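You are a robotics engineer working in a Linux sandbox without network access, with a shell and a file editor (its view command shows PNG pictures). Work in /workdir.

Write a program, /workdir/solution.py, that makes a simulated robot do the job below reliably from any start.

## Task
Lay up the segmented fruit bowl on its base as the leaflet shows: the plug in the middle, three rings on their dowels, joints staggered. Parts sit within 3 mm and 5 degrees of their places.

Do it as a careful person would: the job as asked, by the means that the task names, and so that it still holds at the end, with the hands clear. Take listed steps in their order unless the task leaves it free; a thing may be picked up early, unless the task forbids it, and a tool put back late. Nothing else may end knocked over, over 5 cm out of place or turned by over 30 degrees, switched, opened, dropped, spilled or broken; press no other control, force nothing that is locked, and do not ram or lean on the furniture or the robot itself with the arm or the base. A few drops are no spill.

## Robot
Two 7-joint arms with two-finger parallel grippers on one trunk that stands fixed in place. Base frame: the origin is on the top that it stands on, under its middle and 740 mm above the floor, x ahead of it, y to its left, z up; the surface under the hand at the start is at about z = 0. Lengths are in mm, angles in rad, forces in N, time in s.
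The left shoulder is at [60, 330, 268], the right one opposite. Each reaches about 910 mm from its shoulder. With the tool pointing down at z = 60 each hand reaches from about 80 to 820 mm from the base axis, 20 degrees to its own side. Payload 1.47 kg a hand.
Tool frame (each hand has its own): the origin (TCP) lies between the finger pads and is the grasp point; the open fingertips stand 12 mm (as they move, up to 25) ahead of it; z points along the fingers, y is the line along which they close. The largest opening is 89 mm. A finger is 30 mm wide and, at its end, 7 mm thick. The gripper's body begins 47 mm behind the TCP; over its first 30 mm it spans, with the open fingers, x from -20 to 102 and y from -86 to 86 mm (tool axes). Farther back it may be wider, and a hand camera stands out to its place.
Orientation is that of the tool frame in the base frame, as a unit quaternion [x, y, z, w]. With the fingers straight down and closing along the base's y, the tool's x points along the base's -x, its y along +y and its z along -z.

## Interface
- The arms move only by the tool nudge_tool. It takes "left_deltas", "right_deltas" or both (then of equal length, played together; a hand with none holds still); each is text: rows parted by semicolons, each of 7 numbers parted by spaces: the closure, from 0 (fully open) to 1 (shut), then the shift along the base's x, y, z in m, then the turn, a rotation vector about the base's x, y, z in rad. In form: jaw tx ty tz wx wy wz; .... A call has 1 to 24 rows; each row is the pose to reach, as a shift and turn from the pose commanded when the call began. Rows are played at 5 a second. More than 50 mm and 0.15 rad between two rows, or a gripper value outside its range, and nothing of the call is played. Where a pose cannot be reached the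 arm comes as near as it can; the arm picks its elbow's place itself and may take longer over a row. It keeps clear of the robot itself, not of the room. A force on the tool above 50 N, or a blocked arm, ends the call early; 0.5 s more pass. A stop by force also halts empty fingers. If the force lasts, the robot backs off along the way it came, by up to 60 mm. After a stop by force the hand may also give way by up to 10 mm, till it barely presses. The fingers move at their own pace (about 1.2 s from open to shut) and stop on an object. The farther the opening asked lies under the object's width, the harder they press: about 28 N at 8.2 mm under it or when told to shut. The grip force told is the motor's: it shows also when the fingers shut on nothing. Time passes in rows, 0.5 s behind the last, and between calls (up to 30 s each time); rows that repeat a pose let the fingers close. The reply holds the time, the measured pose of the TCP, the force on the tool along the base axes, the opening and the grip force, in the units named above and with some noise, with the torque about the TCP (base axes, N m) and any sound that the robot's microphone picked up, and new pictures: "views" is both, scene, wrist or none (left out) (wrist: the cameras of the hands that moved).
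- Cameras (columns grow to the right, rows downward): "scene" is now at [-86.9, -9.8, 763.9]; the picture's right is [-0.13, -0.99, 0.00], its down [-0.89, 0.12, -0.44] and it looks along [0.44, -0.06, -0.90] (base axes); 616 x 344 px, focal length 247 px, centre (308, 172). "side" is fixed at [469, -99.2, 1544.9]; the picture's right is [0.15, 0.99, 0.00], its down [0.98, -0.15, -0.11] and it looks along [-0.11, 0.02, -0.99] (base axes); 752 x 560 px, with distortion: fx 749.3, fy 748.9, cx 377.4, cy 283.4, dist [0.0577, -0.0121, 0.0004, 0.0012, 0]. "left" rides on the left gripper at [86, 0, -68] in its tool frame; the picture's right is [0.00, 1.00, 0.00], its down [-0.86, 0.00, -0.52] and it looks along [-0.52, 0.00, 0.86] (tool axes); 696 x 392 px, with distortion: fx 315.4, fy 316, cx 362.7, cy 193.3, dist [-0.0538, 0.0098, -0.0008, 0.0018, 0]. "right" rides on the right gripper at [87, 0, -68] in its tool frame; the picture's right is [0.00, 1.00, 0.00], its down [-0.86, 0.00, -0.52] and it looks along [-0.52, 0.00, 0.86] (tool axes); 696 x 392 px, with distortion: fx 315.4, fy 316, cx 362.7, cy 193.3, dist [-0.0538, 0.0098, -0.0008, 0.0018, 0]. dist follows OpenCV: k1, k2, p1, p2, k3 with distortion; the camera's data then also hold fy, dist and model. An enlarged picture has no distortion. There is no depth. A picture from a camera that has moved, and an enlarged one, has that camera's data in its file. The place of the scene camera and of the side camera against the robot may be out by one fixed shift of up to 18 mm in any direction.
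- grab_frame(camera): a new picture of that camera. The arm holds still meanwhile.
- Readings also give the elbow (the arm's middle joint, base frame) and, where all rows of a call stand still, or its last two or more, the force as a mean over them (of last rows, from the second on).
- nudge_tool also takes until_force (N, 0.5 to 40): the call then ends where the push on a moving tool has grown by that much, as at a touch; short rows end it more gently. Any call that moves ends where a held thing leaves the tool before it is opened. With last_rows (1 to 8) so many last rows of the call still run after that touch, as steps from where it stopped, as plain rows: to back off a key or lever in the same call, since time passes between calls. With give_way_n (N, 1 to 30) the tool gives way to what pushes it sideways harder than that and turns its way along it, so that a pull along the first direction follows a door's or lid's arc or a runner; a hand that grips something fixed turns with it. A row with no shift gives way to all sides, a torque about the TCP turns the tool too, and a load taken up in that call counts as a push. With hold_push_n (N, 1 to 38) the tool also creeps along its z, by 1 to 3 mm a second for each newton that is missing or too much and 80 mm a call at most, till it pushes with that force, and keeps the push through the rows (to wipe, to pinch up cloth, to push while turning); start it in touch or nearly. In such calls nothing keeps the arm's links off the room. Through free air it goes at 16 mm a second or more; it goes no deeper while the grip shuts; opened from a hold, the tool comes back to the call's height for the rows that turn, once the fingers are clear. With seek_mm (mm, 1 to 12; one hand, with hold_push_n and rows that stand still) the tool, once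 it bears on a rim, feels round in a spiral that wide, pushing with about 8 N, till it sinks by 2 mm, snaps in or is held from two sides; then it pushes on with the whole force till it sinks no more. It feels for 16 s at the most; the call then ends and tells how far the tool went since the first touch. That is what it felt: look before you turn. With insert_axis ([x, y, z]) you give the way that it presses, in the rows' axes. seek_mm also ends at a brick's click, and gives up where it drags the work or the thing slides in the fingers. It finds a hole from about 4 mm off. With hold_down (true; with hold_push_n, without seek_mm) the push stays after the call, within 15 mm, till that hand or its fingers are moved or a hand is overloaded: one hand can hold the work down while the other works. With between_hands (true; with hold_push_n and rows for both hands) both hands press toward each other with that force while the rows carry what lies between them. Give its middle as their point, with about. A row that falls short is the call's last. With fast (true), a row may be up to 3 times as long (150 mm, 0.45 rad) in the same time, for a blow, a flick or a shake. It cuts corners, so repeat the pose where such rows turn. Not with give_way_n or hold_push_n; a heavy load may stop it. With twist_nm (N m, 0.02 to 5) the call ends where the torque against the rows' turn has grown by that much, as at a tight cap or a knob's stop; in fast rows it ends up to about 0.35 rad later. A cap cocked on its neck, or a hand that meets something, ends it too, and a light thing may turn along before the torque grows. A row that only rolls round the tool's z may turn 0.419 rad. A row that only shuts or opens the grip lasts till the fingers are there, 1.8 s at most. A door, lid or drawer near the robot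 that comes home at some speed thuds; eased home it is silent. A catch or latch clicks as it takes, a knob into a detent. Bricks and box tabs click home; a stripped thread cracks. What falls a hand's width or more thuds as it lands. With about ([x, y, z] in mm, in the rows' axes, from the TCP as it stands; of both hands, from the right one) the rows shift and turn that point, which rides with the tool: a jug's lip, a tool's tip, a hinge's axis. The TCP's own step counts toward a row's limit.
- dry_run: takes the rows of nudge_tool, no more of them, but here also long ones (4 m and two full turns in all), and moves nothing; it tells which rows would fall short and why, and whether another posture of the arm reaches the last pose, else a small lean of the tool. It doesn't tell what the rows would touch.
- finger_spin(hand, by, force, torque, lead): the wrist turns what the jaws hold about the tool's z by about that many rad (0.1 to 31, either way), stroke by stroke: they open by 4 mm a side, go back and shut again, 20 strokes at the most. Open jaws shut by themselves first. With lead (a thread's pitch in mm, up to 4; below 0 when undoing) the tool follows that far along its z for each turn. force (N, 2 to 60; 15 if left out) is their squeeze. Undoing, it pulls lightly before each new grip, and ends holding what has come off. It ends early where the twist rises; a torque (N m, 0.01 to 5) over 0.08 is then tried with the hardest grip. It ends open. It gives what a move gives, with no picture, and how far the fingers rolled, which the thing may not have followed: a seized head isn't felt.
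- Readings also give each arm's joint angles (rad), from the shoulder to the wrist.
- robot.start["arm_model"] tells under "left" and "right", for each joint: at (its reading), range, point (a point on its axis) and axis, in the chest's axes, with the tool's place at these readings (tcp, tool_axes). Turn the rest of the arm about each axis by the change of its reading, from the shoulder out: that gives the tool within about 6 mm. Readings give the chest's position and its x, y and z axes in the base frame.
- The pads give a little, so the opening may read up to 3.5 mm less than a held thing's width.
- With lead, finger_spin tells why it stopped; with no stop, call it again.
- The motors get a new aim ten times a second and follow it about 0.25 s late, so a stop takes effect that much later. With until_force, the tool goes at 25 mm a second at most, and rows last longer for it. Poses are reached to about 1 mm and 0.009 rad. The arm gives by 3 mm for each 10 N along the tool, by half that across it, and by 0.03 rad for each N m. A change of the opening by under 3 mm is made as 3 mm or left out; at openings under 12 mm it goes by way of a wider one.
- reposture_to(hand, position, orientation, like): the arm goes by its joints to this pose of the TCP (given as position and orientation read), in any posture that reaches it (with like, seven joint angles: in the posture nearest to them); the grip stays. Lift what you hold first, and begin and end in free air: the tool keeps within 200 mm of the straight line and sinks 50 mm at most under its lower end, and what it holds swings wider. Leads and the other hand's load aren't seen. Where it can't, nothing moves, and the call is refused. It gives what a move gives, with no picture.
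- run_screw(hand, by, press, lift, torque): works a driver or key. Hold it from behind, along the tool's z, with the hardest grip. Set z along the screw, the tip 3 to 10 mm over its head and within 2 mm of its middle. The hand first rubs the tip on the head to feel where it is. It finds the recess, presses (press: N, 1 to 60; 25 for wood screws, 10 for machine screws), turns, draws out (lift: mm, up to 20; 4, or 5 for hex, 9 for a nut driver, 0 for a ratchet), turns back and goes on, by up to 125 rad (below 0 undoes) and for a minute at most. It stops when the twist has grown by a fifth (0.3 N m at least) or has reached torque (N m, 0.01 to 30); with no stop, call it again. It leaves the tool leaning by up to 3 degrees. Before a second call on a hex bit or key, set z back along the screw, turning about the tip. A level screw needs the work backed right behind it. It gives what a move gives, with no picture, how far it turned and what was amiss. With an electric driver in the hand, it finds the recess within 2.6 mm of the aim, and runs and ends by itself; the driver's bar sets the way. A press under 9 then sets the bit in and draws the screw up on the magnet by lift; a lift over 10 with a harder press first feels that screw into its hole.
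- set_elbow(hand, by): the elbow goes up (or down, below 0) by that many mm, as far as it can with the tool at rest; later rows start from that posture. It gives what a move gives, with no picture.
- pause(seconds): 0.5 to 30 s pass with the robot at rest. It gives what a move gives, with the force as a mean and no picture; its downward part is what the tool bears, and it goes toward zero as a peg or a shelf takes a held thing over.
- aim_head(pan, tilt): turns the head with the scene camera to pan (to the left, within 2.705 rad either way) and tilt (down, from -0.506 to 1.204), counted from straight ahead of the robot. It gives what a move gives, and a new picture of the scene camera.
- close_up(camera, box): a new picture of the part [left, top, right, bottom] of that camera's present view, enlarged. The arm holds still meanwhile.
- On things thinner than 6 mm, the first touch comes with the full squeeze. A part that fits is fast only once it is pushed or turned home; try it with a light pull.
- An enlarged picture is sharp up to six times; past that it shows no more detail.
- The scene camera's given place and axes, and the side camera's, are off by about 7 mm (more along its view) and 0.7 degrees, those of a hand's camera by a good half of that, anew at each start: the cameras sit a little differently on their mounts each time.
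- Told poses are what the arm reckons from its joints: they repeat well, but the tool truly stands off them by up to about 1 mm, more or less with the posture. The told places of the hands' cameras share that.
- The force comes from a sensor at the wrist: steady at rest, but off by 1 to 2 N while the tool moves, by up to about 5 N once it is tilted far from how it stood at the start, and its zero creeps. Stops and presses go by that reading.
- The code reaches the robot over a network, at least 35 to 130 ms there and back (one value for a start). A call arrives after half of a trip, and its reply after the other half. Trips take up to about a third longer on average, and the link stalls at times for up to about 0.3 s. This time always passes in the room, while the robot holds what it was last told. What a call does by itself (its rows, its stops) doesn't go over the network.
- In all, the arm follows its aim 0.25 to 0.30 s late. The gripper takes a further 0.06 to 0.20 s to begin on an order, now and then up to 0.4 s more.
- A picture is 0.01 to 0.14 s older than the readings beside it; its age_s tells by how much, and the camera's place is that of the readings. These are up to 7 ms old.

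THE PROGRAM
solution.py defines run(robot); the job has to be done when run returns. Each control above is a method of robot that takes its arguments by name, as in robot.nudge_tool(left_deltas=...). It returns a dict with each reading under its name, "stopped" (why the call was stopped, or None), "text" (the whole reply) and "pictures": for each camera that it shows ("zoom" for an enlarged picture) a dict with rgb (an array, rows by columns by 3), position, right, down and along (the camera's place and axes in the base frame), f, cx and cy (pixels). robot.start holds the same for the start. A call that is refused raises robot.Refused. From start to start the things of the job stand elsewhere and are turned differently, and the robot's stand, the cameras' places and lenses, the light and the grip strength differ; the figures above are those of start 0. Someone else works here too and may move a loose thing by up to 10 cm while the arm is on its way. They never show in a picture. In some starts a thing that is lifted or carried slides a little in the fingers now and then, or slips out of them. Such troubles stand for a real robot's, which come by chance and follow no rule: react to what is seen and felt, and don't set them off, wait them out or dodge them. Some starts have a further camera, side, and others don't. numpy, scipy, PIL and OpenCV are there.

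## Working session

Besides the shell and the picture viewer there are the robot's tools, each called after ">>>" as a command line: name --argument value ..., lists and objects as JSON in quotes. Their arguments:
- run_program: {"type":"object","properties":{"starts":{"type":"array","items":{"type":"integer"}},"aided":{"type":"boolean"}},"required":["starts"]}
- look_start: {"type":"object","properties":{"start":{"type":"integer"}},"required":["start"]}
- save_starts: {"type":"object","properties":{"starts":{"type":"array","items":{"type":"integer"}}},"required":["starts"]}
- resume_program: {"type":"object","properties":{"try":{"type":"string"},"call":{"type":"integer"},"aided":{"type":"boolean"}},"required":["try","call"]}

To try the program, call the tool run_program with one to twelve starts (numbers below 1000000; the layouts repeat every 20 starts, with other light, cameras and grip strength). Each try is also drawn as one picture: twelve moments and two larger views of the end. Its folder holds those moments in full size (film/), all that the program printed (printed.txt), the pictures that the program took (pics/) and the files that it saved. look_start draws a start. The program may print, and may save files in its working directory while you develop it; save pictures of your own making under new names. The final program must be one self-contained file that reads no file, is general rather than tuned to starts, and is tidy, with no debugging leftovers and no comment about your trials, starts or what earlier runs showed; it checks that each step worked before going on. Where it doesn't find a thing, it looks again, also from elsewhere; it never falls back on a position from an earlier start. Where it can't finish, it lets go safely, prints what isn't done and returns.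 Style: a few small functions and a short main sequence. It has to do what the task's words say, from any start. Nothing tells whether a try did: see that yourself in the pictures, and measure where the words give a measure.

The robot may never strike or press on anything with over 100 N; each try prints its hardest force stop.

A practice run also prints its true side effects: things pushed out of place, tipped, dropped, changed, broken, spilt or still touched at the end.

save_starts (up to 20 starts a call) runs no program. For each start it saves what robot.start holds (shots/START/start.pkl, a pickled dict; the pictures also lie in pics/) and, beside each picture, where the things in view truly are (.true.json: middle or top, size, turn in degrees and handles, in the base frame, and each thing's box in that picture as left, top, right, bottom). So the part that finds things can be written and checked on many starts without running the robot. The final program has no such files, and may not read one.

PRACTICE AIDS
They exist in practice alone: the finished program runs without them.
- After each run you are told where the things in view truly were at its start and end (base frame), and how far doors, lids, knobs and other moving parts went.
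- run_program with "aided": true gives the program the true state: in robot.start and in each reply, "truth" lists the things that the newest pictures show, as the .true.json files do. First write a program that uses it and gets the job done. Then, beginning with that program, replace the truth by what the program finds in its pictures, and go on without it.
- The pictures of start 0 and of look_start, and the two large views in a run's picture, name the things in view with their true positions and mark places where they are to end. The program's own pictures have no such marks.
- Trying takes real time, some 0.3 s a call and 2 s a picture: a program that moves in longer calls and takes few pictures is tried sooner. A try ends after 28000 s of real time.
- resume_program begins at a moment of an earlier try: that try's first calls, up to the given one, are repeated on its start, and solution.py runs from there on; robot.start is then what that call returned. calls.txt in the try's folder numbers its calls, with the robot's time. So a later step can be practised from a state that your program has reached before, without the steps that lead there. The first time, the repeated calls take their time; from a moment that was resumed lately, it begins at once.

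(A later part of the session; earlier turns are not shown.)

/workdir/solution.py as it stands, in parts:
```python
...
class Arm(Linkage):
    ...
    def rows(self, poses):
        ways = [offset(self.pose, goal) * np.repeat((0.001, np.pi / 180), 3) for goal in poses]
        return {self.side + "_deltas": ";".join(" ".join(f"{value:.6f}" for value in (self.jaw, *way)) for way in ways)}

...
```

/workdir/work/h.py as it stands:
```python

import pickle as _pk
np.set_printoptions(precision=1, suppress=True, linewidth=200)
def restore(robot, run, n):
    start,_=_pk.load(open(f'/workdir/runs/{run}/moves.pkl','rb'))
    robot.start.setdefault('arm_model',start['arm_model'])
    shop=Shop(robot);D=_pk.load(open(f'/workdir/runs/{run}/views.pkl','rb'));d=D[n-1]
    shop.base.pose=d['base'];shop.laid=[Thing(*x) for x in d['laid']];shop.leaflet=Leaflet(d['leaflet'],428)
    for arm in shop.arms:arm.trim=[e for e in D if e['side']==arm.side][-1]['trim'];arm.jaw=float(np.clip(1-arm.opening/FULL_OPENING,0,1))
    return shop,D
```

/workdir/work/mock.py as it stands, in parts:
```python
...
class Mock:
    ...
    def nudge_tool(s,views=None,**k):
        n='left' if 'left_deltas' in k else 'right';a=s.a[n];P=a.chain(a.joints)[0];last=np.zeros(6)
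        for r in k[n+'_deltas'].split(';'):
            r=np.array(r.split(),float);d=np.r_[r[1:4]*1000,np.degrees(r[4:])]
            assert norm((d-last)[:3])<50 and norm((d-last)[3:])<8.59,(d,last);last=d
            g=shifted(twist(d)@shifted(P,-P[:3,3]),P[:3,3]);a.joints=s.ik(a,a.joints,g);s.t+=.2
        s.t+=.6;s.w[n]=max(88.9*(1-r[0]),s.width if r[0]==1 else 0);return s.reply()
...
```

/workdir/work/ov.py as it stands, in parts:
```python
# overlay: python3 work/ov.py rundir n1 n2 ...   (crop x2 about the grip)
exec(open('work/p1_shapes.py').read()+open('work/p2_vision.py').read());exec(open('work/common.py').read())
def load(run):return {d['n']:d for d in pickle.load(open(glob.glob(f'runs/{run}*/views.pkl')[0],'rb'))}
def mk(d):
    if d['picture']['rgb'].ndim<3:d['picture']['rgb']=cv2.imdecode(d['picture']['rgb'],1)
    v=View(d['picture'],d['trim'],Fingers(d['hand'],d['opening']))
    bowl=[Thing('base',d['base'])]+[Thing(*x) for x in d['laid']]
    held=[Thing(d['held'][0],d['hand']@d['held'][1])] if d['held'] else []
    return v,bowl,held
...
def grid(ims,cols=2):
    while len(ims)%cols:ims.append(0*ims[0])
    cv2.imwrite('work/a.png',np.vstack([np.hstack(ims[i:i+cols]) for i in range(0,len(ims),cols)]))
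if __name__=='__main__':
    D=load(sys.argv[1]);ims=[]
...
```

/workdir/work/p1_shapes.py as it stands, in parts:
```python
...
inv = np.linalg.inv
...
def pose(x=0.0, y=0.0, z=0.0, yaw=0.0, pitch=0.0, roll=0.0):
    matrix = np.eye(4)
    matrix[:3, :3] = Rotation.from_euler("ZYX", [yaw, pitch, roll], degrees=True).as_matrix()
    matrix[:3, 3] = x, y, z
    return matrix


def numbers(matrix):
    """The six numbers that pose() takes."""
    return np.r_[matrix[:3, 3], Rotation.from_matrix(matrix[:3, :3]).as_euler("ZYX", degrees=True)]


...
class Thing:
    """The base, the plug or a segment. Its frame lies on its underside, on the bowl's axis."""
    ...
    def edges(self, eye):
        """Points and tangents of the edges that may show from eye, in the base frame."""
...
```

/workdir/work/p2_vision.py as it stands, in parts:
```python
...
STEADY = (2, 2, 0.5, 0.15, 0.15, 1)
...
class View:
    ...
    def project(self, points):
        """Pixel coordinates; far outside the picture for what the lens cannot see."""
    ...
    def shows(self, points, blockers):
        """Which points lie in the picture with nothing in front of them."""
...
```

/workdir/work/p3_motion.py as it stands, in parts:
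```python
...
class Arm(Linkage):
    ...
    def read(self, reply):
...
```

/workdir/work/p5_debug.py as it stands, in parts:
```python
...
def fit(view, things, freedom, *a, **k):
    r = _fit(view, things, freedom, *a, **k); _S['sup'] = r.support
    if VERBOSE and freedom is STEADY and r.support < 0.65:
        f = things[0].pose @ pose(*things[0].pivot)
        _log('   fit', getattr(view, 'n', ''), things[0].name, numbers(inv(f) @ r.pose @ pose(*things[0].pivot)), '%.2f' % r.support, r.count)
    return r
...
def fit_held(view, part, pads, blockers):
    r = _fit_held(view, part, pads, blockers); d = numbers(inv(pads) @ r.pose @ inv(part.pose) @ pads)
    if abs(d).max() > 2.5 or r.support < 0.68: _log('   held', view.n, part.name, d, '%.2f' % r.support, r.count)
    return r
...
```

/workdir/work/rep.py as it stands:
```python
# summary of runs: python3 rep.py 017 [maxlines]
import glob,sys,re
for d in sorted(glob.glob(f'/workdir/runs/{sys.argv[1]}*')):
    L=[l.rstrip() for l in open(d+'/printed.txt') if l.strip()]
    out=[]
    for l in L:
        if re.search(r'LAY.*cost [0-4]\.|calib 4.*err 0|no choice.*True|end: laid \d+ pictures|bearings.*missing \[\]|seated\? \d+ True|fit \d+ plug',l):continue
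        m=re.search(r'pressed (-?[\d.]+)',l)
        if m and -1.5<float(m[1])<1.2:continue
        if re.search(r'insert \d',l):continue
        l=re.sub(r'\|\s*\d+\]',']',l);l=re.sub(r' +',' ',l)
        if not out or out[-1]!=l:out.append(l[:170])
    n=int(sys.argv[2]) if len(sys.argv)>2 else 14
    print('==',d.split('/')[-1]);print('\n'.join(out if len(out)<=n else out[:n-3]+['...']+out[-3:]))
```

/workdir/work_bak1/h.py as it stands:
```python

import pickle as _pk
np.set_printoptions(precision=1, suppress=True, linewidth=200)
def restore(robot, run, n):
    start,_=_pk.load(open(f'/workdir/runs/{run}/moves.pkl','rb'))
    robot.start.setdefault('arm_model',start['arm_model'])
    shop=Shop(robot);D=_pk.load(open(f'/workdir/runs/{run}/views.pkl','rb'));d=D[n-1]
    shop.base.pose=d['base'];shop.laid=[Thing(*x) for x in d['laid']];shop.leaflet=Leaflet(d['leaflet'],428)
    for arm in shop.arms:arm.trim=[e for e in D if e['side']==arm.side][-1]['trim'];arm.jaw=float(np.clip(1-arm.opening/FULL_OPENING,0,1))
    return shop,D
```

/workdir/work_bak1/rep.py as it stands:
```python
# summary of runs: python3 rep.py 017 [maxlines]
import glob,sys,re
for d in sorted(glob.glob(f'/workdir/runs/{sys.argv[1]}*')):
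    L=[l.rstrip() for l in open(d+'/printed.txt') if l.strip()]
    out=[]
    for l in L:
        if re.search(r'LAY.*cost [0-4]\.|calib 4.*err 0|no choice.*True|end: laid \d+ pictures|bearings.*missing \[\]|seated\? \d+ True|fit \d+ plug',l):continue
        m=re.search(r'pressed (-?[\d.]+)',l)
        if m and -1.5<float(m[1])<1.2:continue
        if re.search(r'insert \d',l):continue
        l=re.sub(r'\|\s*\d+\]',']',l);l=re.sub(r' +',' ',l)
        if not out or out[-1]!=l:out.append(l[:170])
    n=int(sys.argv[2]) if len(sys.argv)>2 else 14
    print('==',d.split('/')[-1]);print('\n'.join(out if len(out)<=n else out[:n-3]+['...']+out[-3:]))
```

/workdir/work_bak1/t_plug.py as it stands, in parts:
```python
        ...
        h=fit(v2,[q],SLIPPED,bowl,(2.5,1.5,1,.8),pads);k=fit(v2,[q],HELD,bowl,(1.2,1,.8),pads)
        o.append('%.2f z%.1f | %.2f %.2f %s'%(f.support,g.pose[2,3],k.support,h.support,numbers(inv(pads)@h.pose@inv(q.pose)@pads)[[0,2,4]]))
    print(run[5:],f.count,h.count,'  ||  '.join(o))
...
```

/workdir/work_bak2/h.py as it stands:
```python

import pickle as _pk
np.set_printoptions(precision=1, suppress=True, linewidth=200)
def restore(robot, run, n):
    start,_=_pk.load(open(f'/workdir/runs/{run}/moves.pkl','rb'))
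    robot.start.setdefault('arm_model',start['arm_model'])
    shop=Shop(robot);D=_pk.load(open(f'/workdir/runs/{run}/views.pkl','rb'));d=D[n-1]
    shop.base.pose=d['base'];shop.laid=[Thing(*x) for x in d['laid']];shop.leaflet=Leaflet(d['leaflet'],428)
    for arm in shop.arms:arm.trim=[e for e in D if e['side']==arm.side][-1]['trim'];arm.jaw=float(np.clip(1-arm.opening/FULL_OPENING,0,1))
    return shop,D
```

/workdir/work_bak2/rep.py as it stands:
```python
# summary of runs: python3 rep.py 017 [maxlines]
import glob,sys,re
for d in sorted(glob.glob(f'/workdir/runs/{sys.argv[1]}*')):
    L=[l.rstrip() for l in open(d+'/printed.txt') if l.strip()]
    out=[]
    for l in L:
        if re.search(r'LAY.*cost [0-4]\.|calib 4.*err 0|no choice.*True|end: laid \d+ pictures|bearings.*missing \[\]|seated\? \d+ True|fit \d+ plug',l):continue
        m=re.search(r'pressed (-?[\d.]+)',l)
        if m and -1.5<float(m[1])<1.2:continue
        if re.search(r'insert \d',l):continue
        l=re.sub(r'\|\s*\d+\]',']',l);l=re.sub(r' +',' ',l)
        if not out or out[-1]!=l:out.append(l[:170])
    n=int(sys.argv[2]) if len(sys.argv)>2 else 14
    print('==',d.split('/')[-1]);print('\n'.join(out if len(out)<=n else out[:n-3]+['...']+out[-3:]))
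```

>>> run_program --starts '[52,43,41,54]'

```text
start 52: the program ran to its end; ended at 724 s after 492 calls; force stops 0; side effects: none; picture: runs/027_start52/film.png
truly, at the start (base frame, mm): yew plug middle [204.0, -130.0, 13.0], turned -122.0 degrees; small birch segment middle [33.0, -147.0, 16.0], turned 159.0 degrees; small birch segment middle [278.0, 238.0, 16.0], turned 15.0 degrees; small birch segment middle [182.0, -490.0, 16.0], turned 151.0 degrees; small birch segment middle [389.0, -352.0, 16.0], turned 15.0 degrees; medium walnut segment middle [83.0, 197.0, 16.0], turned -85.0 degrees; medium walnut segment middle [390.0, -25.0, 16.0], turned -18.0 degrees; medium walnut segment middle [303.0, -333.0, 16.0], turned -5.0 degrees; medium walnut segment middle [472.0, -603.0, 16.0], turned 55.0 degrees; large birch segment middle [238.0, 75.0, 10.0], turned 144.0 degrees; large birch segment middle [461.0, 212.0, 10.0], turned 67.0 degrees; large birch segment middle [175.0, -315.0, 10.0], turned -4.0 degrees; large birch segment middle [298.0, -506.0, 10.0], turned -4.0 degrees; bowl leaflet middle [558.0, -251.0, 133.0], turned -92.0 degrees
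truly, at the end (base frame, mm): yew plug middle [300.0, -144.0, 56.0], turned -81.0 degrees; small birch segment middle [300.0, -87.0, 68.0], turned 90.0 degrees; small birch segment middle [244.0, -143.0, 68.0], turned -180.0 degrees; small birch segment middle [300.0, -199.0, 68.0], turned -90.0 degrees; small birch segment middle [356.0, -143.0, 68.0], turned 0.0 degrees; medium walnut segment middle [251.0, -95.0, 88.0], turned 135.0 degrees; medium walnut segment middle [349.0, -193.0, 88.0], turned -45.0 degrees; medium walnut segment middle [349.0, -95.0, 88.0], turned 45.0 degrees; medium walnut segment middle [251.0, -193.0, 88.0], turned -135.0 degrees; large birch segment middle [381.0, -144.0, 102.0], turned -1.0 degrees; large birch segment middle [220.0, -144.0, 102.0], turned 180.0 degrees; large birch segment middle [175.0, -315.0, 10.0], turned -4.0 degrees; large birch segment middle [301.0, -63.0, 102.0], turned 90.0 degrees; bowl leaflet middle [558.0, -251.0, 133.0], turned -92.0 degrees
                                                                                                                                                                                                                                                                                                                                                                                                                                                                                                                                                                                                                                                                                                                                                                                                                                                                                                                                                                                                                                                                                                                                                                                                                                                                                                                                                                                                                            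                                                                                                                                                                                                                                                                                                                                                                                                                                                                                                                                                                                                                                                                                                                                                                                                                                                                                                                                                                                                                                                                                                                                  
[ 724| 728] end: laid 12 picks 15 []

start 43: the program ran to its end; ended at 726 s after 491 calls; force stops 0; side effects: none; picture: runs/027_start43/film.png
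truly, at the start (base frame, mm): yew plug middle [289.0, -21.0, 13.0], turned 29.0 degrees; small birch segment middle [167.0, 58.0, 16.0], turned 58.0 degrees; small birch segment middle [328.0, 238.0, 16.0], turned 37.0 degrees; small birch segment middle [122.0, -188.0, 16.0], turned -137.0 degrees; small birch segment middle [457.0, -183.0, 16.0], turned -6.0 degrees; medium walnut segment middle [114.0, 208.0, 16.0], turned -128.0 degrees; medium walnut segment middle [365.0, 67.0, 16.0], turned 177.0 degrees; medium walnut segment middle [282.0, -241.0, 16.0], turned -21.0 degrees; medium walnut segment middle [455.0, -418.0, 16.0], turned 33.0 degrees; large birch segment middle [444.0, -2.0, 10.0], turned -1.0 degrees; large birch segment middle [493.0, 354.0, 10.0], turned -95.0 degrees; large birch segment middle [72.0, -442.0, 10.0], turned 105.0 degrees; large birch segment middle [273.0, -496.0, 10.0], turned -22.0 degrees; bowl leaflet middle [629.0, -87.0, 133.0], turned -91.0 degrees
truly, at the end (base frame, mm): yew plug middle [350.0, -93.0, 55.0], turned 148.0 degrees; small birch segment middle [406.0, -93.0, 68.0], turned 0.0 degrees; small birch segment middle [294.0, -93.0, 68.0], turned 179.0 degrees; small birch segment middle [350.0, -38.0, 68.0], turned 90.0 degrees; small birch segment middle [350.0, -149.0, 68.0], turned -90.0 degrees; medium walnut segment middle [399.0, -142.0, 88.0], turned -45.0 degrees; medium walnut segment middle [399.0, -45.0, 88.0], turned 45.0 degrees; medium walnut segment middle [301.0, -45.0, 88.0], turned 134.0 degrees; medium walnut segment middle [301.0, -142.0, 88.0], turned -135.0 degrees; large birch segment middle [351.0, -13.0, 102.0], turned 90.0 degrees; large birch segment middle [269.0, -94.0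, 102.0], turned 180.0 degrees; large birch segment middle [350.0, -174.0, 102.0], turned -90.0 degrees; large birch segment middle [431.0, -94.0, 102.0], turned 0.0 degrees; rack leaflet middle [322.0, 641.0, 133.0], turned 180.0 degrees
                                                                                                                                                                                                                                                                                                                                                                                                                                                                                                                                                                                                                                                                                                                                                                                                                                                                                                                                                                                                                                                                                                                                                                                                                                                                                                                                                                                                                                                                                                                                                                                                                                                                                                                                                                                                                                                                                                                                                                                                                                                                                                                                                                                                                                                 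                                                                                                                                                                                                                                                                                                             
[ 726| 693] end: laid 13 picks 18 []

start 41: the program ran to its end; ended at 551 s after 384 calls; force stops 0; side effects: none; picture: runs/027_start41/film.png
truly, at the start (base frame, mm): yew plug middle [249.0, -18.0, 13.0], turned 73.0 degrees; small birch segment middle [97.0, 31.0, 16.0], turned -15.0 degrees; small birch segment middle [396.0, 213.0, 16.0], turned -10.0 degrees; small birch segment middle [271.0, -488.0, 16.0], turned 93.0 degrees; small birch segment middle [362.0, -383.0, 16.0], turned -129.0 degrees; medium walnut segment middle [296.0, 203.0, 16.0], turned 1.0 degrees; medium walnut segment middle [447.0, 15.0, 16.0], turned -8.0 degrees; medium walnut segment middle [168.0, -170.0, 16.0], turned 137.0 degrees; medium walnut segment middle [430.0, -556.0, 16.0], turned -116.0 degrees; large birch segment middle [334.0, -20.0, 10.0], turned 19.0 degrees; large birch segment middle [585.0, 175.0, 10.0], turned -119.0 degrees; large birch segment middle [206.0, -392.0, 10.0], turned 106.0 degrees; large birch segment middle [188.0, -686.0, 10.0], turned -20.0 degrees; bowl leaflet middle [609.0, -243.0, 133.0], turned -86.0 degrees
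truly, at the end (base frame, mm): yew plug middle [350.0, -193.0, 55.0], turned 113.0 degrees; small birch segment middle [350.0, -137.0, 68.0], turned 90.0 degrees; small birch segment middle [294.0, -193.0, 68.0], turned -180.0 degrees; small birch segment middle [350.0, -249.0, 68.0], turned -90.0 degrees; small birch segment middle [406.0, -193.0, 68.0], turned 0.0 degrees; medium walnut segment middle [400.0, -242.0, 88.0], turned -44.0 degrees; medium walnut segment middle [302.0, -242.0, 88.0], turned -134.0 degrees; medium walnut segment middle [301.0, -145.0, 88.0], turned 135.0 degrees; medium walnut segment middle [399.0, -145.0, 88.0], turned 45.0 degrees; large birch segment middle [432.0, -193.0, 102.0], turned 0.0 degrees; large birch segment middle [270.0, -194.0, 102.0], turned -180.0 degrees; large birch segment middle [351.0, -274.0, 102.0], turned -90.0 degrees; large birch segment middle [350.0, -113.0, 102.0], turned 90.0 degrees; bowl leaflet middle [609.0, -243.0, 133.0], turned -86.0 degrees; rack leaflet middle [322.0, 541.0, 133.0], turned 180.0 degrees
                                                                                                                                                                                                                                                                                                                                                                                                                                                                                                                                                                                                                                                                                                                                                                                                                                                                                                                                                                                                                                                                                                                                                                                                                                                                                                                                                     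                                                                                                                                                                                                                                                                                                                                                                                                                                                                                                                                                                                                                                                                                                                                                                                                                                                                                                                                                                                                                                                                                                                                                                                                         
[ 551| 549] end: laid 13 picks 14 []

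start 54: the program ran to its end; ended at 756 s after 499 calls; force stops 0; side effects: none; picture: runs/027_start54/film.png
truly, at the start (base frame, mm): yew plug middle [216.0, 316.0, 13.0], turned -171.0 degrees; small birch segment middle [236.0, 231.0, 16.0], turned -102.0 degrees; small birch segment middle [297.0, 576.0, 16.0], turned -148.0 degrees; small birch segment middle [205.0, 11.0, 16.0], turned -170.0 degrees; small birch segment middle [507.0, -114.0, 16.0], turned 147.0 degrees; medium walnut segment middle [181.0, 465.0, 16.0], turned -13.0 degrees; medium walnut segment middle [431.0, 238.0, 16.0], turned 169.0 degrees; medium walnut segment middle [335.0, 0.0, 16.0], turned -105.0 degrees; medium walnut segment middle [519.0, -304.0, 16.0], turned -32.0 degrees; large birch segment middle [372.0, 368.0, 10.0], turned -96.0 degrees; large birch segment middle [539.0, 521.0, 10.0], turned 72.0 degrees; large birch segment middle [233.0, -215.0, 10.0], turned 120.0 degrees; large birch segment middle [383.0, -281.0, 10.0], turned 1.0 degrees; bowl leaflet middle [607.0, 198.0, 133.0], turned -87.0 degrees
truly, at the end (base frame, mm): yew plug middle [350.0, 107.0, 55.0], turned 96.0 degrees; small birch segment middle [350.0, 163.0, 68.0], turned 90.0 degrees; small birch segment middle [294.0, 107.0, 68.0], turned -180.0 degrees; small birch segment middle [406.0, 107.0, 68.0], turned 0.0 degrees; small birch segment middle [350.0, 51.0, 68.0], turned -90.0 degrees; medium walnut segment middle [301.0, 155.0, 88.0], turned 135.0 degrees; medium walnut segment middle [399.0, 155.0, 88.0], turned 45.0 degrees; medium walnut segment middle [399.0, 58.0, 88.0], turned -45.0 degrees; medium walnut segment middle [301.0, 58.0,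 88.0], turned -135.0 degrees; large birch segment middle [269.0, 107.0, 102.0], turned -180.0 degrees; large birch segment middle [350.0, 26.0, 102.0], turned -90.0 degrees; large birch segment middle [350.0, 187.0, 102.0], turned 90.0 degrees; large birch segment middle [431.0, 107.0, 102.0], turned 0.0 degrees; bowl leaflet middle [607.0, 198.0, 133.0], turned -87.0 degrees; rack leaflet middle [322.0, 841.0, 133.0], turned 180.0 degrees
                                                                                                                                                                                                                                                                                                                                                                                                                                                                                                                                                                                                                                                                                                                                                                                                                                                                                                                                                                                                                                                                                                                                                                                                                                                                                                                                                                                                                                                                                                                                                                                                                                                                                                                                                                                                                                                                                                                                                                                                                                   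                                                                                                                                                                                                                                                                                                                                                                                                                                                                                                                           
[ 756| 725] end: laid 13 picks 17 []
```

```bash
cd /workdir && python3 work/rep.py 027 16; grep 'no choice' runs/027_start52/printed.txt | head -3
```

```text
== 027_start41
[ 189] held 30 small [-2.1 0.6 -4.5 2.2 -0. 0. ] 0.96 180
[ 261] held 42 medium [-1.8 0.3 -5. 1.2 0. -0.2] 0.80 186
[ 273] joints differ right [-9. 0. 3. 17. -0. 14. 0.] [-4. 0. -2. 17. 0. 14. -0.]
[ 438] joints differ right [-9. 0. 3. 17. -0. 14. 0.] [-4. 0. -1. 17. 0. 14. 0.]
[ 474] FETCH large [ 199. -688.] right phi 23 lean 45 w 33 open 47 pull 0 cost 5.5 skew 0 veto 0 1.8s
[ 500] REFUSED right [ 174.1 -557.4 260. -168.2 44.9 -0.1] [-12. -10. -0. 31. -3. 9. 0.] [-12. -8. -5. 27. 4. 13. -18.] then off by 1
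[ 551] end: laid 13 picks 14 []
== 027_start43
[ 74] FETCH large [458. -0.] right phi 0 lean 0 w 33 open 47 pull 15 cost 1.0 skew 0 veto 0 3.7s
[ 111] FETCH plug [290. -22.] right phi 140 lean 15 w 30 open 44 pull 15 cost 3.9 skew 0 veto 0 1.5s
[ 250] between 31 True 0.64 [ 0.2 -0.2 -0. ]
[ 304] FETCH small [ 118. -192.] right phi -11 lean 30 w 38 open 52 pull 0 cost 3.0 skew 0 veto 0 5.6s
[ 392] between 51 True 0.53 [ 0. 0.1 -0. ]
[ 481] FETCH medium [109. 201.] left phi 9 lean 30 w 38 open 52 pull 0 cost 3.0 skew 0 veto 0 2.5s
[ 495] between 69 True 0.63 [-1. 0.3 -0. ]
[ 512] REFUSED left [ 229.5 198.6 150. -134.9 30. -0.2] [ 16. -5. -6. 27. -0. 14. -26.] [17. -9. -6. 29. -8. 15. 25.] then off by 1
[ 572] between 77 True 0.48 [-0. -0.2 -0. ]
[ 660] FETCH large [ 69. -432.] right phi -42 lean 30 w 33 open 47 pull 0 cost 5.8 skew 0 veto 0 2.1s
[ 726] end: laid 13 picks 18 []
== 027_start52
[ 28] calib 4 [0.11, -6.69, 10.5, -0.2, -0.35, 0.23] [ 300.8 -142.9 -0.2] err 1.49
[ 30] calib 5 [-0.08, -6.65, 10.54, -0.19, -0.3, 0.22] [ 300.8 -142.8 -0.2] err 1.04
[ 79] no choice [('large', array([ 186., -316.]))] False 3.3s
[ 107] insert None [ 301. -143. 54.] [-0.3 0.1 9.1 0.1 0.1 -0.1] [-0.5 -0.4 0.4] w 29.6
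[ 114] insert None [ 301. -143. 54.] [-0.6 0.2 9.1 0. -0. 0.1] [-0.6 -0.2 0.3] w 29.6
[ 155] pressed 1.6
[ 158] no choice [('large', array([ 186., -316.]))] False 3.5s
[ 184] fit 30 base [-0.3 1. -0.1 0.1 -0.2 -0.2] 0.59 342
[ 188] fit 31 base [-0.6 0.6 -0.3 -0. -0.1 -0.1] 0.60 314
[ 193] no choice [('large', array([ 186., -316.]))] False 5.3s
[ 203] note 33 10 missing ['large'] []
[ 219] fit 35 base [-1.1 -0.1 0.2 0.2 -0.1 -0. ] 0.63 483
[ 221] fit 36 base [-1.1 0.1 0.1 0.2 -0. -0.1] 0.58 433
...
[ 724] no choice [('large', array([ 186., -316.]))] False 1.8s
Not done: no large part was found within reach. Parts still to be laid: 0 plug, 0 small, 0 medium, 1 large.
[ 724] end: laid 12 picks 15 []
== 027_start54
[ 82] FETCH medium [332. -9.] right phi -23 lean 0 w 8 open 22 pull 0 cost 7.0 skew 0 veto 0 2.3s
[ 115] FETCH plug [217. 315.] left phi 40 lean 30 w 30 open 44 pull 0 cost 3.0 skew 0 veto 0 3.2s
[ 184] insert None [350. 107. 54.] [-0.1 -0.4 8.8 0.1 -0.2 -0.2] [-0.3 -0.3 0.3] w 29.7
[ 191] insert None [350. 107. 54.] [-0.6 -0.5 9. 0.1 -0. -0.1] [-0.2 -0.6 0.3] w 29.7
[ 198] insert None [350. 107. 54.] [-1.2 -0.3 9. 0.6 0. -0.2] [-0.3 -0.5 0.6] w 29.7
[ 205] insert None [350. 107. 54.] [-1.1 -0.2 9.3 -0.1 -0.2 0.1] [-0.1 -0.5 0.3] w 29.7
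[ 252] held 36 plug [-0.3 -0.1 0.4 0.6 -2.7 0.1] 0.92 79
[ 334] between 45 False 0.03 [0. 0. 0.]
a small part is not where it was
[ 756] end: laid 13 picks 17 []
[  79|  91] no choice [('large', array([ 186., -316.]))] False 3.3s
[ 158| 161] no choice [('large', array([ 186., -316.]))] False 3.5s
[ 193| 198] no choice [('large', array([ 186., -316.]))] False 5.3s
```

```bash
cd /workdir && grep 'insert\|pressed' runs/027_start52/printed.txt | head -4 | cut -c1-150; grep 'insert\|pressed' runs/027_start54/printed.txt | head -7 | cut -c1-150; awk '$2>178 && $2<192' runs/027_start54/calls.txt; cat > work/t_plug4.py <<'E'
exec(open('work/ov.py').read().split("if __name__")[0])
np.set_printoptions(precision=1,suppress=True,linewidth=200)
ims=[]
for run in ('027_start54','027_start52'):
  D=load(run);L=[d for d in D.values() if d['held'] and d['held'][0]=='plug']
  for k,d in enumerate(L):
    v,bowl,held=mk(d);pads=d['hand']@pose(z=-16)
    r=fit_held(v,held[0],pads,bowl[-3:]);p=Thing('plug',r.pose);b=fit(v,bowl[:1],STEADY,[p],(3,2,1.5,1,1))
    print(run[-2:],d['n'],'rel',(inv(d['hand'])@p.pose)[:3,3],'hand-base',d['hand'][:3,3]-bowl[0].pose[:3,3],'yaw %.0f'%numbers(d['hand'])[3],'plug-socket',d['hand'][:3,:3].T@(p.pose[:3,3]-b.pose[:3,3]-(0,0,42)),'%.2f %.2f'%(r.support,b.support))
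    if run[-1]=='4' and k in(1,2,13,14):
        c=v.project(p.middle).astype(int);box=(c[0]-90,c[1]-80,c[0]+90,c[1]+60);k=4
        im=cv2.resize(v.picture['rgb'][box[1]:box[3],box[0]:box[2],::-1],None,fx=k,fy=k,interpolation=cv2.INTER_CUBIC)
        for t,c,bl in((p,(0,255,0),bowl),(Thing('base',b.pose),(255,0,0),[p])):
            q,_=t.edges(v.eye);q=q[v.shows(q,bl)]
            for u in ((v.project(q)-box[:2]+0.5)*k-0.5).round().astype(int):
                if u.min()>0: im[u[1]:u[1]+2,u[0]:u[0]+2]=c
        ims.append(im)
grid(ims,2)
E
python3 work/t_plug4.py
```

```text
[ 107| 114]   insert None [ 301. -143.   54.] [-0.3  0.1  9.1  0.1  0.1 -0.1] [-0.5 -0.4  0.4] w 29.6
[ 114| 121]   insert None [ 301. -143.   54.] [-0.6  0.2  9.1  0.  -0.   0.1] [-0.6 -0.2  0.3] w 29.6
[ 122| 129]   insert 6.7 [ 301. -143.   54.] [-0.7  0.3  6.6  0.   0.   0.1] [-0.4 -0.5  0.5] w 29.6
[ 155| 154]   pressed 1.6
[ 184| 165]   insert None [350. 107.  54.] [-0.1 -0.4  8.8  0.1 -0.2 -0.2] [-0.3 -0.3  0.3] w 29.7
[ 191| 173]   insert None [350. 107.  54.] [-0.6 -0.5  9.   0.1 -0.  -0.1] [-0.2 -0.6  0.3] w 29.7
[ 198| 182]   insert None [350. 107.  54.] [-1.2 -0.3  9.   0.6  0.  -0.2] [-0.3 -0.5  0.6] w 29.7
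[ 205| 190]   insert None [350. 107.  54.] [-1.1 -0.2  9.3 -0.1 -0.2  0.1] [-0.1 -0.5  0.3] w 29.7
[ 252| 230]   insert 8.7 [350. 107.  54.] [-0.8 -0.8  8.4  0.8 -2.7  1.2] [-0.4 -1.3 -0.8] w 29.7
[ 273| 245]   pressed 0.5
[ 308| 277]   insert 9.3 [412. 107.  62.] [ 0.4  0.1  9.5 -0.   0.1  0.1] [-0.2 -0.6 -0.5] w 37.5
93 180.3 s nudge_tool
94 180.4 s grab_frame
95 181.3 s nudge_tool
96 183.5 s nudge_tool
97 183.6 s grab_frame
98 185.6 s nudge_tool
99 185.7 s grab_frame
100 187.4 s nudge_tool
101 187.6 s grab_frame
102 188.5 s nudge_tool
103 190.8 s nudge_tool
104 190.9 s grab_frame
54 20 rel [ -0.1   0.4 -36.1] hand-base [ -1.1  -0.3 127.8] yaw 40 plug-socket [-0.9  1.2 50. ] 0.95 0.84
54 21 rel [ -0.2   0.3 -36. ] hand-base [ 0.8 -0.3 92.7] yaw 40 plug-socket [ 0.4 -0.3 15.1] 0.95 0.83
54 22 rel [ -0.1   0.2 -36. ] hand-base [ 0.1 -0.7 86.8] yaw 40 plug-socket [-0.  -0.3  9.2] 0.87 0.82
54 23 rel [ -0.3   0.2 -36. ] hand-base [  0.5  -0.4 114. ] yaw 41 plug-socket [ 0.8 -0.4 36.4] 0.96 0.83
54 24 rel [ -0.4   0.2 -35.9] hand-base [ 0.4 -0.2 91.5] yaw 40 plug-socket [-0.2  0.2 14. ] 0.94 0.82
54 25 rel [ -0.6   0.2 -35.8] hand-base [ 0.2 -0.7 86.8] yaw 40 plug-socket [-0.4 -0.4  9.4] 0.83 0.82
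54 26 rel [ -0.8   0.1 -36. ] hand-base [  0.    0.3 114. ] yaw 40 plug-socket [ 0.4  0.5 36.4] 0.97 0.84
54 27 rel [ -0.3   0.1 -35.5] hand-base [ 0.8 -0.2 91.5] yaw 40 plug-socket [ 0.7 -0.5 14.1] 0.91 0.83
54 28 rel [ -1.   -0.1 -35.4] hand-base [-0.2 -0.4 86.5] yaw 41 plug-socket [-0.8 -0.   9.3] 0.87 0.80
54 29 rel [ -0.6  -0.2 -35.4] hand-base [ -0.2  -0.3 113.8] yaw 41 plug-socket [ 0.  -0.  36.6] 0.96 0.84
54 30 rel [ -0.7   0.1 -35.5] hand-base [ 0.5  0.8 91.8] yaw 40 plug-socket [-0.1  0.6 14.7] 0.91 0.86
54 31 rel [ -1.    0.1 -35.3] hand-base [ 0.  -0.5 86.6] yaw 40 plug-socket [-1.  -0.1  9.6] 0.89 0.82
54 34 rel [ -0.9  -0.2 -36.2] hand-base [ -0.8   0.8 128.5] yaw 60 plug-socket [ 0.2  1.1 50.6] 0.83 0.83
54 35 rel [ -1.   0. -36.] hand-base [ 0.7  0.2 92.7] yaw 60 plug-socket [ 0.1 -0.3 15. ] 0.89 0.77
54 36 rel [ -0.3  -0.  -35.6] hand-base [ 0.1 -0.7 86. ] yaw 60 plug-socket [-0.2 -0.   8.7] 0.92 0.75
52 17 rel [ -1.1   0.1 -36.1] hand-base [ -0.9   0.1 127.9] yaw 40 plug-socket [-1.   0.4 50. ] 0.85 0.70
52 18 rel [ -1.2   0.1 -35.8] hand-base [-0.3  0.8 91.7] yaw 39 plug-socket [-0.3  0.1 13.9] 0.80 0.70
52 19 rel [ -1.2  -0.  -35.8] hand-base [ 0.1  0.4 86.9] yaw 40 plug-socket [ 0.1 -0.4  9.2] 0.85 0.72
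52 20 rel [ -1.2   0.  -35.6] hand-base [  0.    0.9 113.3] yaw 40 plug-socket [ 0.7 -0.1 35.7] 0.92 0.69
52 21 rel [ -1.3   0.  -35.4] hand-base [-0.3  0.9 92. ] yaw 40 plug-socket [-0.2  0.3 14.7] 0.86 0.71
52 22 rel [ -1.8   0.1 -35.5] hand-base [ 0.2  0.3 86.7] yaw 40 plug-socket [-0.1 -0.4  9.4] 0.88 0.71
52 23 rel [ -1.7   0.1 -35.6] hand-base [  0.4   0.3 113.7] yaw 40 plug-socket [ 0.5 -0.5 36.3] 0.92 0.70
52 24 rel [ -2.    0.1 -35.6] hand-base [ 0.4  1.2 91.6] yaw 40 plug-socket [ 0.4  0.3 14.3] 0.90 0.71
52 25 rel [ -1.6   0.  -35.4] hand-base [-0.2  0.2 84. ] yaw 40 plug-socket [-0.2 -0.2  6.7] 0.83 0.72
```

View /workdir/work/a.png

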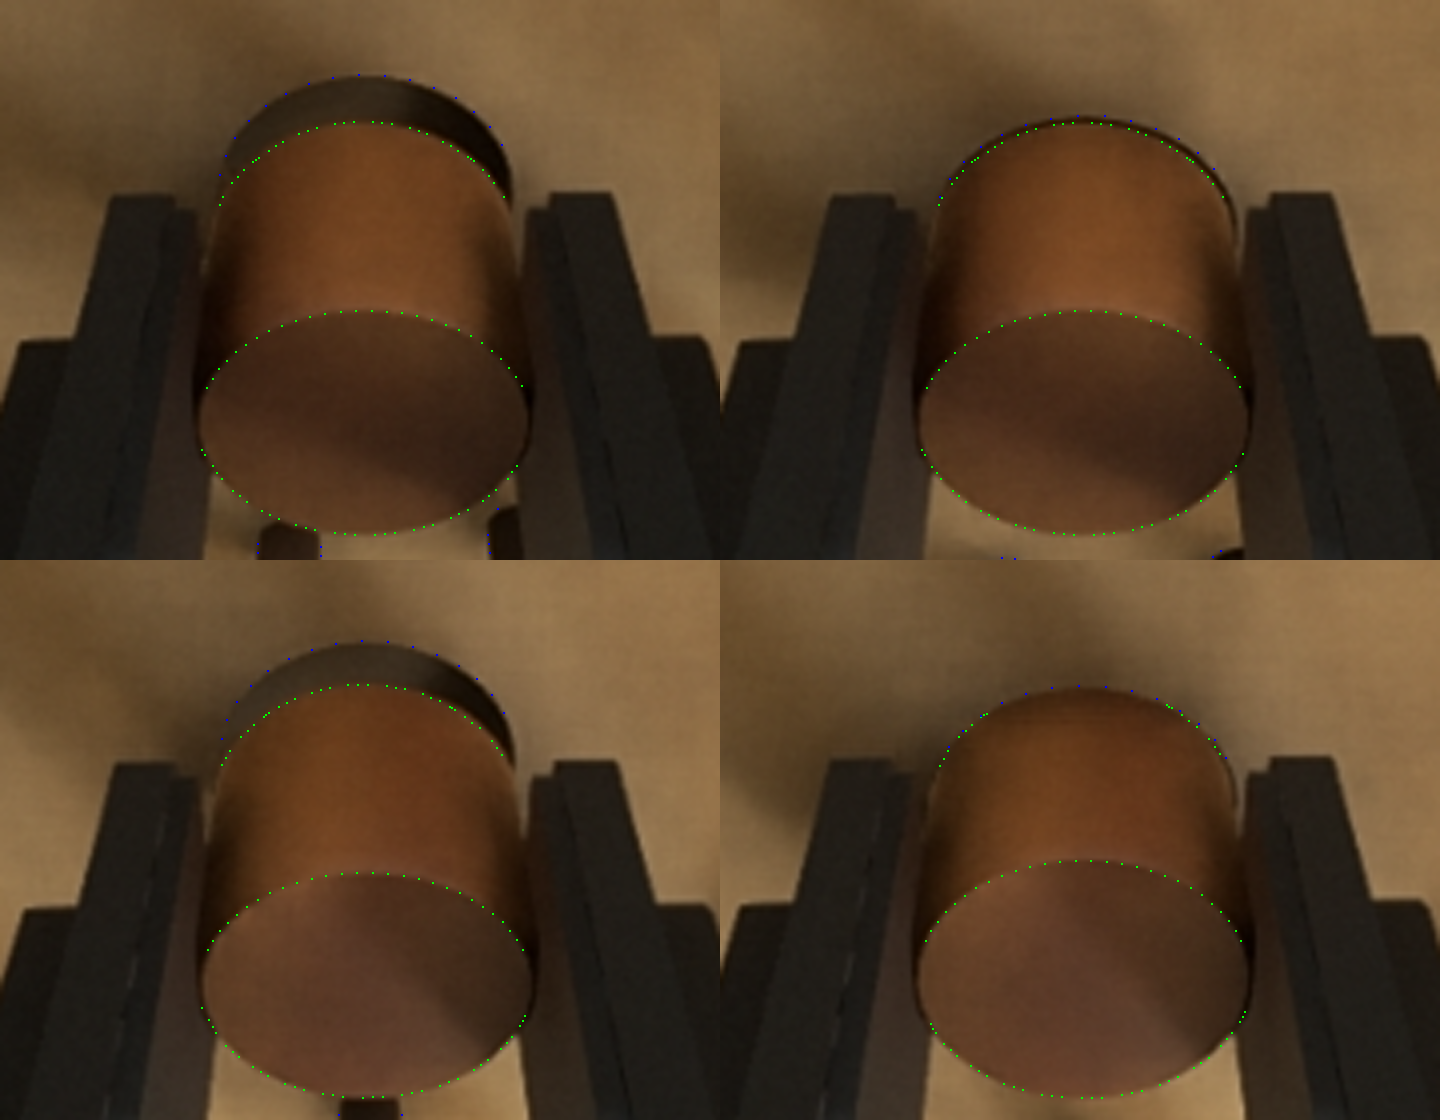

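```bash
cd /workdir && cat > work/x4.py <<'E'
def run(robot):
    shop,D=restore(robot,'027_start54',22)
    arm=min(shop.arms,key=lambda a:a.opening);arm.jaw=1.0
    def go(n,**k):
        r=robot.nudge_tool(**arm.rows([arm.pose]*n),views='none',**k);arm.read(r)
        print(k,numbers(arm.pose).round(2).tolist(),r[arm.side+'_ft_force'],r[arm.side+'_ft_torque'],r['stopped'],r['time_s'])
    go(2)
    go(6,hold_push_n=8,give_way_n=2)
    go(6,hold_push_n=12,give_way_n=2)
    go(6,hold_push_n=16,give_way_n=2)
    go(6,hold_push_n=20,give_way_n=2)
    go(2)
    print(robot.nudge_tool(**arm.rows([arm.pose]*3),views='none',hold_push_n=12,give_way_n=2)['text'][:300])
E
cat work/p[1-4]*.py work/h.py work/x4.py > solution.py
```

```text
(no output)
```

>>> resume_program --try "027_start54" --call 96

```text
start 54: the program ran to its end; ended at 195 s after 7 calls; force stops 0; side effects: bowl plug is still touched; picture: runs/028_start54/film.png
truly, at the start (base frame, mm): yew plug middle [216.0, 316.0, 13.0], turned -171.0 degrees; small birch segment middle [236.0, 231.0, 16.0], turned -102.0 degrees; small birch segment middle [297.0, 576.0, 16.0], turned -148.0 degrees; small birch segment middle [205.0, 11.0, 16.0], turned -170.0 degrees; small birch segment middle [507.0, -114.0, 16.0], turned 147.0 degrees; medium walnut segment middle [181.0, 465.0, 16.0], turned -13.0 degrees; medium walnut segment middle [431.0, 238.0, 16.0], turned 169.0 degrees; medium walnut segment middle [335.0, 0.0, 16.0], turned -105.0 degrees; medium walnut segment middle [519.0, -304.0, 16.0], turned -32.0 degrees; large birch segment middle [372.0, 368.0, 10.0], turned -96.0 degrees; large birch segment middle [539.0, 521.0, 10.0], turned 72.0 degrees; large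 birch segment middle [233.0, -215.0, 10.0], turned 120.0 degrees; large birch segment middle [383.0, -281.0, 10.0], turned 1.0 degrees; bowl leaflet middle [607.0, 198.0, 133.0], turned -87.0 degrees
truly, at the end (base frame, mm): yew plug middle [351.0, 107.0, 63.0], turned -40.0 degrees; small birch segment middle [236.0, 231.0, 16.0], turned -102.0 degrees; small birch segment middle [297.0, 576.0, 16.0], turned -148.0 degrees; small birch segment middle [205.0, 11.0, 16.0], turned -170.0 degrees; small birch segment middle [507.0, -114.0, 16.0], turned 147.0 degrees; medium walnut segment middle [181.0, 465.0, 16.0], turned -13.0 degrees; medium walnut segment middle [431.0, 238.0, 16.0], turned 169.0 degrees; medium walnut segment middle [301.0, -95.0, 16.0], turned -90.0 degrees; medium walnut segment middle [519.0, -304.0, 16.0], turned -32.0 degrees; large birch segment middle [372.0, 368.0, 10.0], turned -96.0 degrees; large birch segment middle [539.0, 521.0, 10.0], turned 72.0 degrees; large birch segment middle [233.0, -215.0, 10.0], turned 120.0 degrees; large birch segment middle [383.0, -281.0, 10.0], turned 1.0 degrees; bowl leaflet middle [607.0, 198.0, 133.0], turned -87.0 degrees
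{} [470.0, -293.0, 319.5, -174.84, 0.12, -0.11] [0.4, 0.2, 0.1] [-0.03, 0.06, 0.01] None 185.0
{'hold_push_n': 8, 'give_way_n': 2} [469.8, -292.8, 299.6, -174.84, 0.01, -0.11] [0.2, 0.2, 0.0] [-0.03, 0.03, 0.0] None 186.9
{'hold_push_n': 12, 'give_way_n': 2} [469.9, -292.7, 269.7, -174.84, 0.01, -0.11] [0.3, 0.3, -0.1] [-0.02, 0.03, 0.0] None 188.8
{'hold_push_n': 16, 'give_way_n': 2} [469.8, -293.1, 233.3, -174.84, 0.01, -0.11] [0.4, 0.2, -0.2] [-0.02, 0.05, 0.02] None 190.7
{'hold_push_n': 20, 'give_way_n': 2} [470.0, -292.3, 197.4, -174.84, 0.01, -0.11] [0.1, 0.2, 0.0] [-0.03, 0.02, 0.0] None 192.6
{} [470.0, -292.5, 197.6, -174.84, 0.12, -0.11] [0.3, 0.3, -0.1] [-0.04, 0.06, 0.0] None 193.7
time_s: 194.9
left_position: [350.4, 106.4, 87.1]
left_orientation: [-0.346, 0.938, 0.002, 0.0]
left_ft_force: [-2.5, -1.3, 0.7]
left_mean force: [-2.49, -1.23, 1.01]
left_ft_torque: [0.0, 0.05, -0.03]
left_grip_width: 29.7
left_finger_force: 25.6
left_joint angles: [0.428, -0.091, 0.232, 2.599, 0.0
```

```bash
cd /workdir && sed -i 's/arm=min(shop.arms,key=lambda a:a.opening)/arm=shop.arms[0]/; $d' work/x4.py; cat work/p[1-4]*.py work/h.py work/x4.py > solution.py
```

```text
(no output)
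```

>>> resume_program --try "027_start54" --call 96

```text
start 54: the program ran to its end; ended at 193 s after 6 calls; force stops 0; side effects: bowl plug is still touched; picture: runs/029_start54/film.png
truly, at the start (base frame, mm): yew plug middle [216.0, 316.0, 13.0], turned -171.0 degrees; small birch segment middle [236.0, 231.0, 16.0], turned -102.0 degrees; small birch segment middle [297.0, 576.0, 16.0], turned -148.0 degrees; small birch segment middle [205.0, 11.0, 16.0], turned -170.0 degrees; small birch segment middle [507.0, -114.0, 16.0], turned 147.0 degrees; medium walnut segment middle [181.0, 465.0, 16.0], turned -13.0 degrees; medium walnut segment middle [431.0, 238.0, 16.0], turned 169.0 degrees; medium walnut segment middle [335.0, 0.0, 16.0], turned -105.0 degrees; medium walnut segment middle [519.0, -304.0, 16.0], turned -32.0 degrees; large birch segment middle [372.0, 368.0, 10.0], turned -96.0 degrees; large birch segment middle [539.0, 521.0, 10.0], turned 72.0 degrees; large birch segment middle [233.0, -215.0, 10.0], turned 120.0 degrees; large birch segment middle [383.0, -281.0, 10.0], turned 1.0 degrees; bowl leaflet middle [607.0, 198.0, 133.0], turned -87.0 degrees
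truly, at the end (base frame, mm): yew plug middle [350.0, 107.0, 55.0], turned -40.0 degrees; small birch segment middle [236.0, 231.0, 16.0], turned -102.0 degrees; small birch segment middle [297.0, 576.0, 16.0], turned -148.0 degrees; small birch segment middle [205.0, 11.0, 16.0], turned -170.0 degrees; small birch segment middle [507.0, -114.0, 16.0], turned 147.0 degrees; medium walnut segment middle [181.0, 465.0, 16.0], turned -13.0 degrees; medium walnut segment middle [431.0, 238.0, 16.0], turned 169.0 degrees; medium walnut segment middle [301.0, -95.0, 16.0], turned -90.0 degrees; medium walnut segment middle [519.0, -304.0, 16.0], turned -32.0 degrees; large birch segment middle [372.0, 368.0, 10.0], turned -96.0 degrees; large birch segment middle [539.0, 521.0, 10.0], turned 72.0 degrees; large birch segment middle [233.0, -215.0, 10.0], turned 120.0 degrees; large birch segment middle [383.0, -281.0, 10.0], turned 1.0 degrees; bowl leaflet middle [607.0, 198.0, 133.0], turned -87.0 degrees
{} [350.1, 106.4, 86.9, 40.13, -0.58, -0.09] [-0.2, -0.3, -0.2] [0.05, -0.04, -0.01] None 184.6
{'hold_push_n': 8, 'give_way_n': 2} [349.5, 106.7, 84.3, 40.6, -0.32, -0.12] [-0.3, -0.6, 4.4] [0.05, -0.04, 0.0] None 186.5
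{'hold_push_n': 12, 'give_way_n': 2} [350.1, 106.4, 81.8, 40.5, -0.28, -0.23] [-2.2, -0.2, 11.1] [0.07, 0.13, -0.01] None 188.4
{'hold_push_n': 16, 'give_way_n': 2} [349.8, 106.1, 78.9, 40.6, -0.35, -0.37] [-2.0, 0.0, 13.8] [0.02, 0.08, -0.01] None 190.3
{'hold_push_n': 20, 'give_way_n': 2} [349.9, 106.3, 77.9, 40.6, -0.57, -0.45] [-1.7, -0.2, 18.4] [0.1, 0.07, -0.01] None 192.2
{} [349.9, 106.3, 77.8, 40.6, -0.57, -0.45] [-1.5, -0.2, 18.6] [0.1, 0.1, 0.01] None 193.2
```

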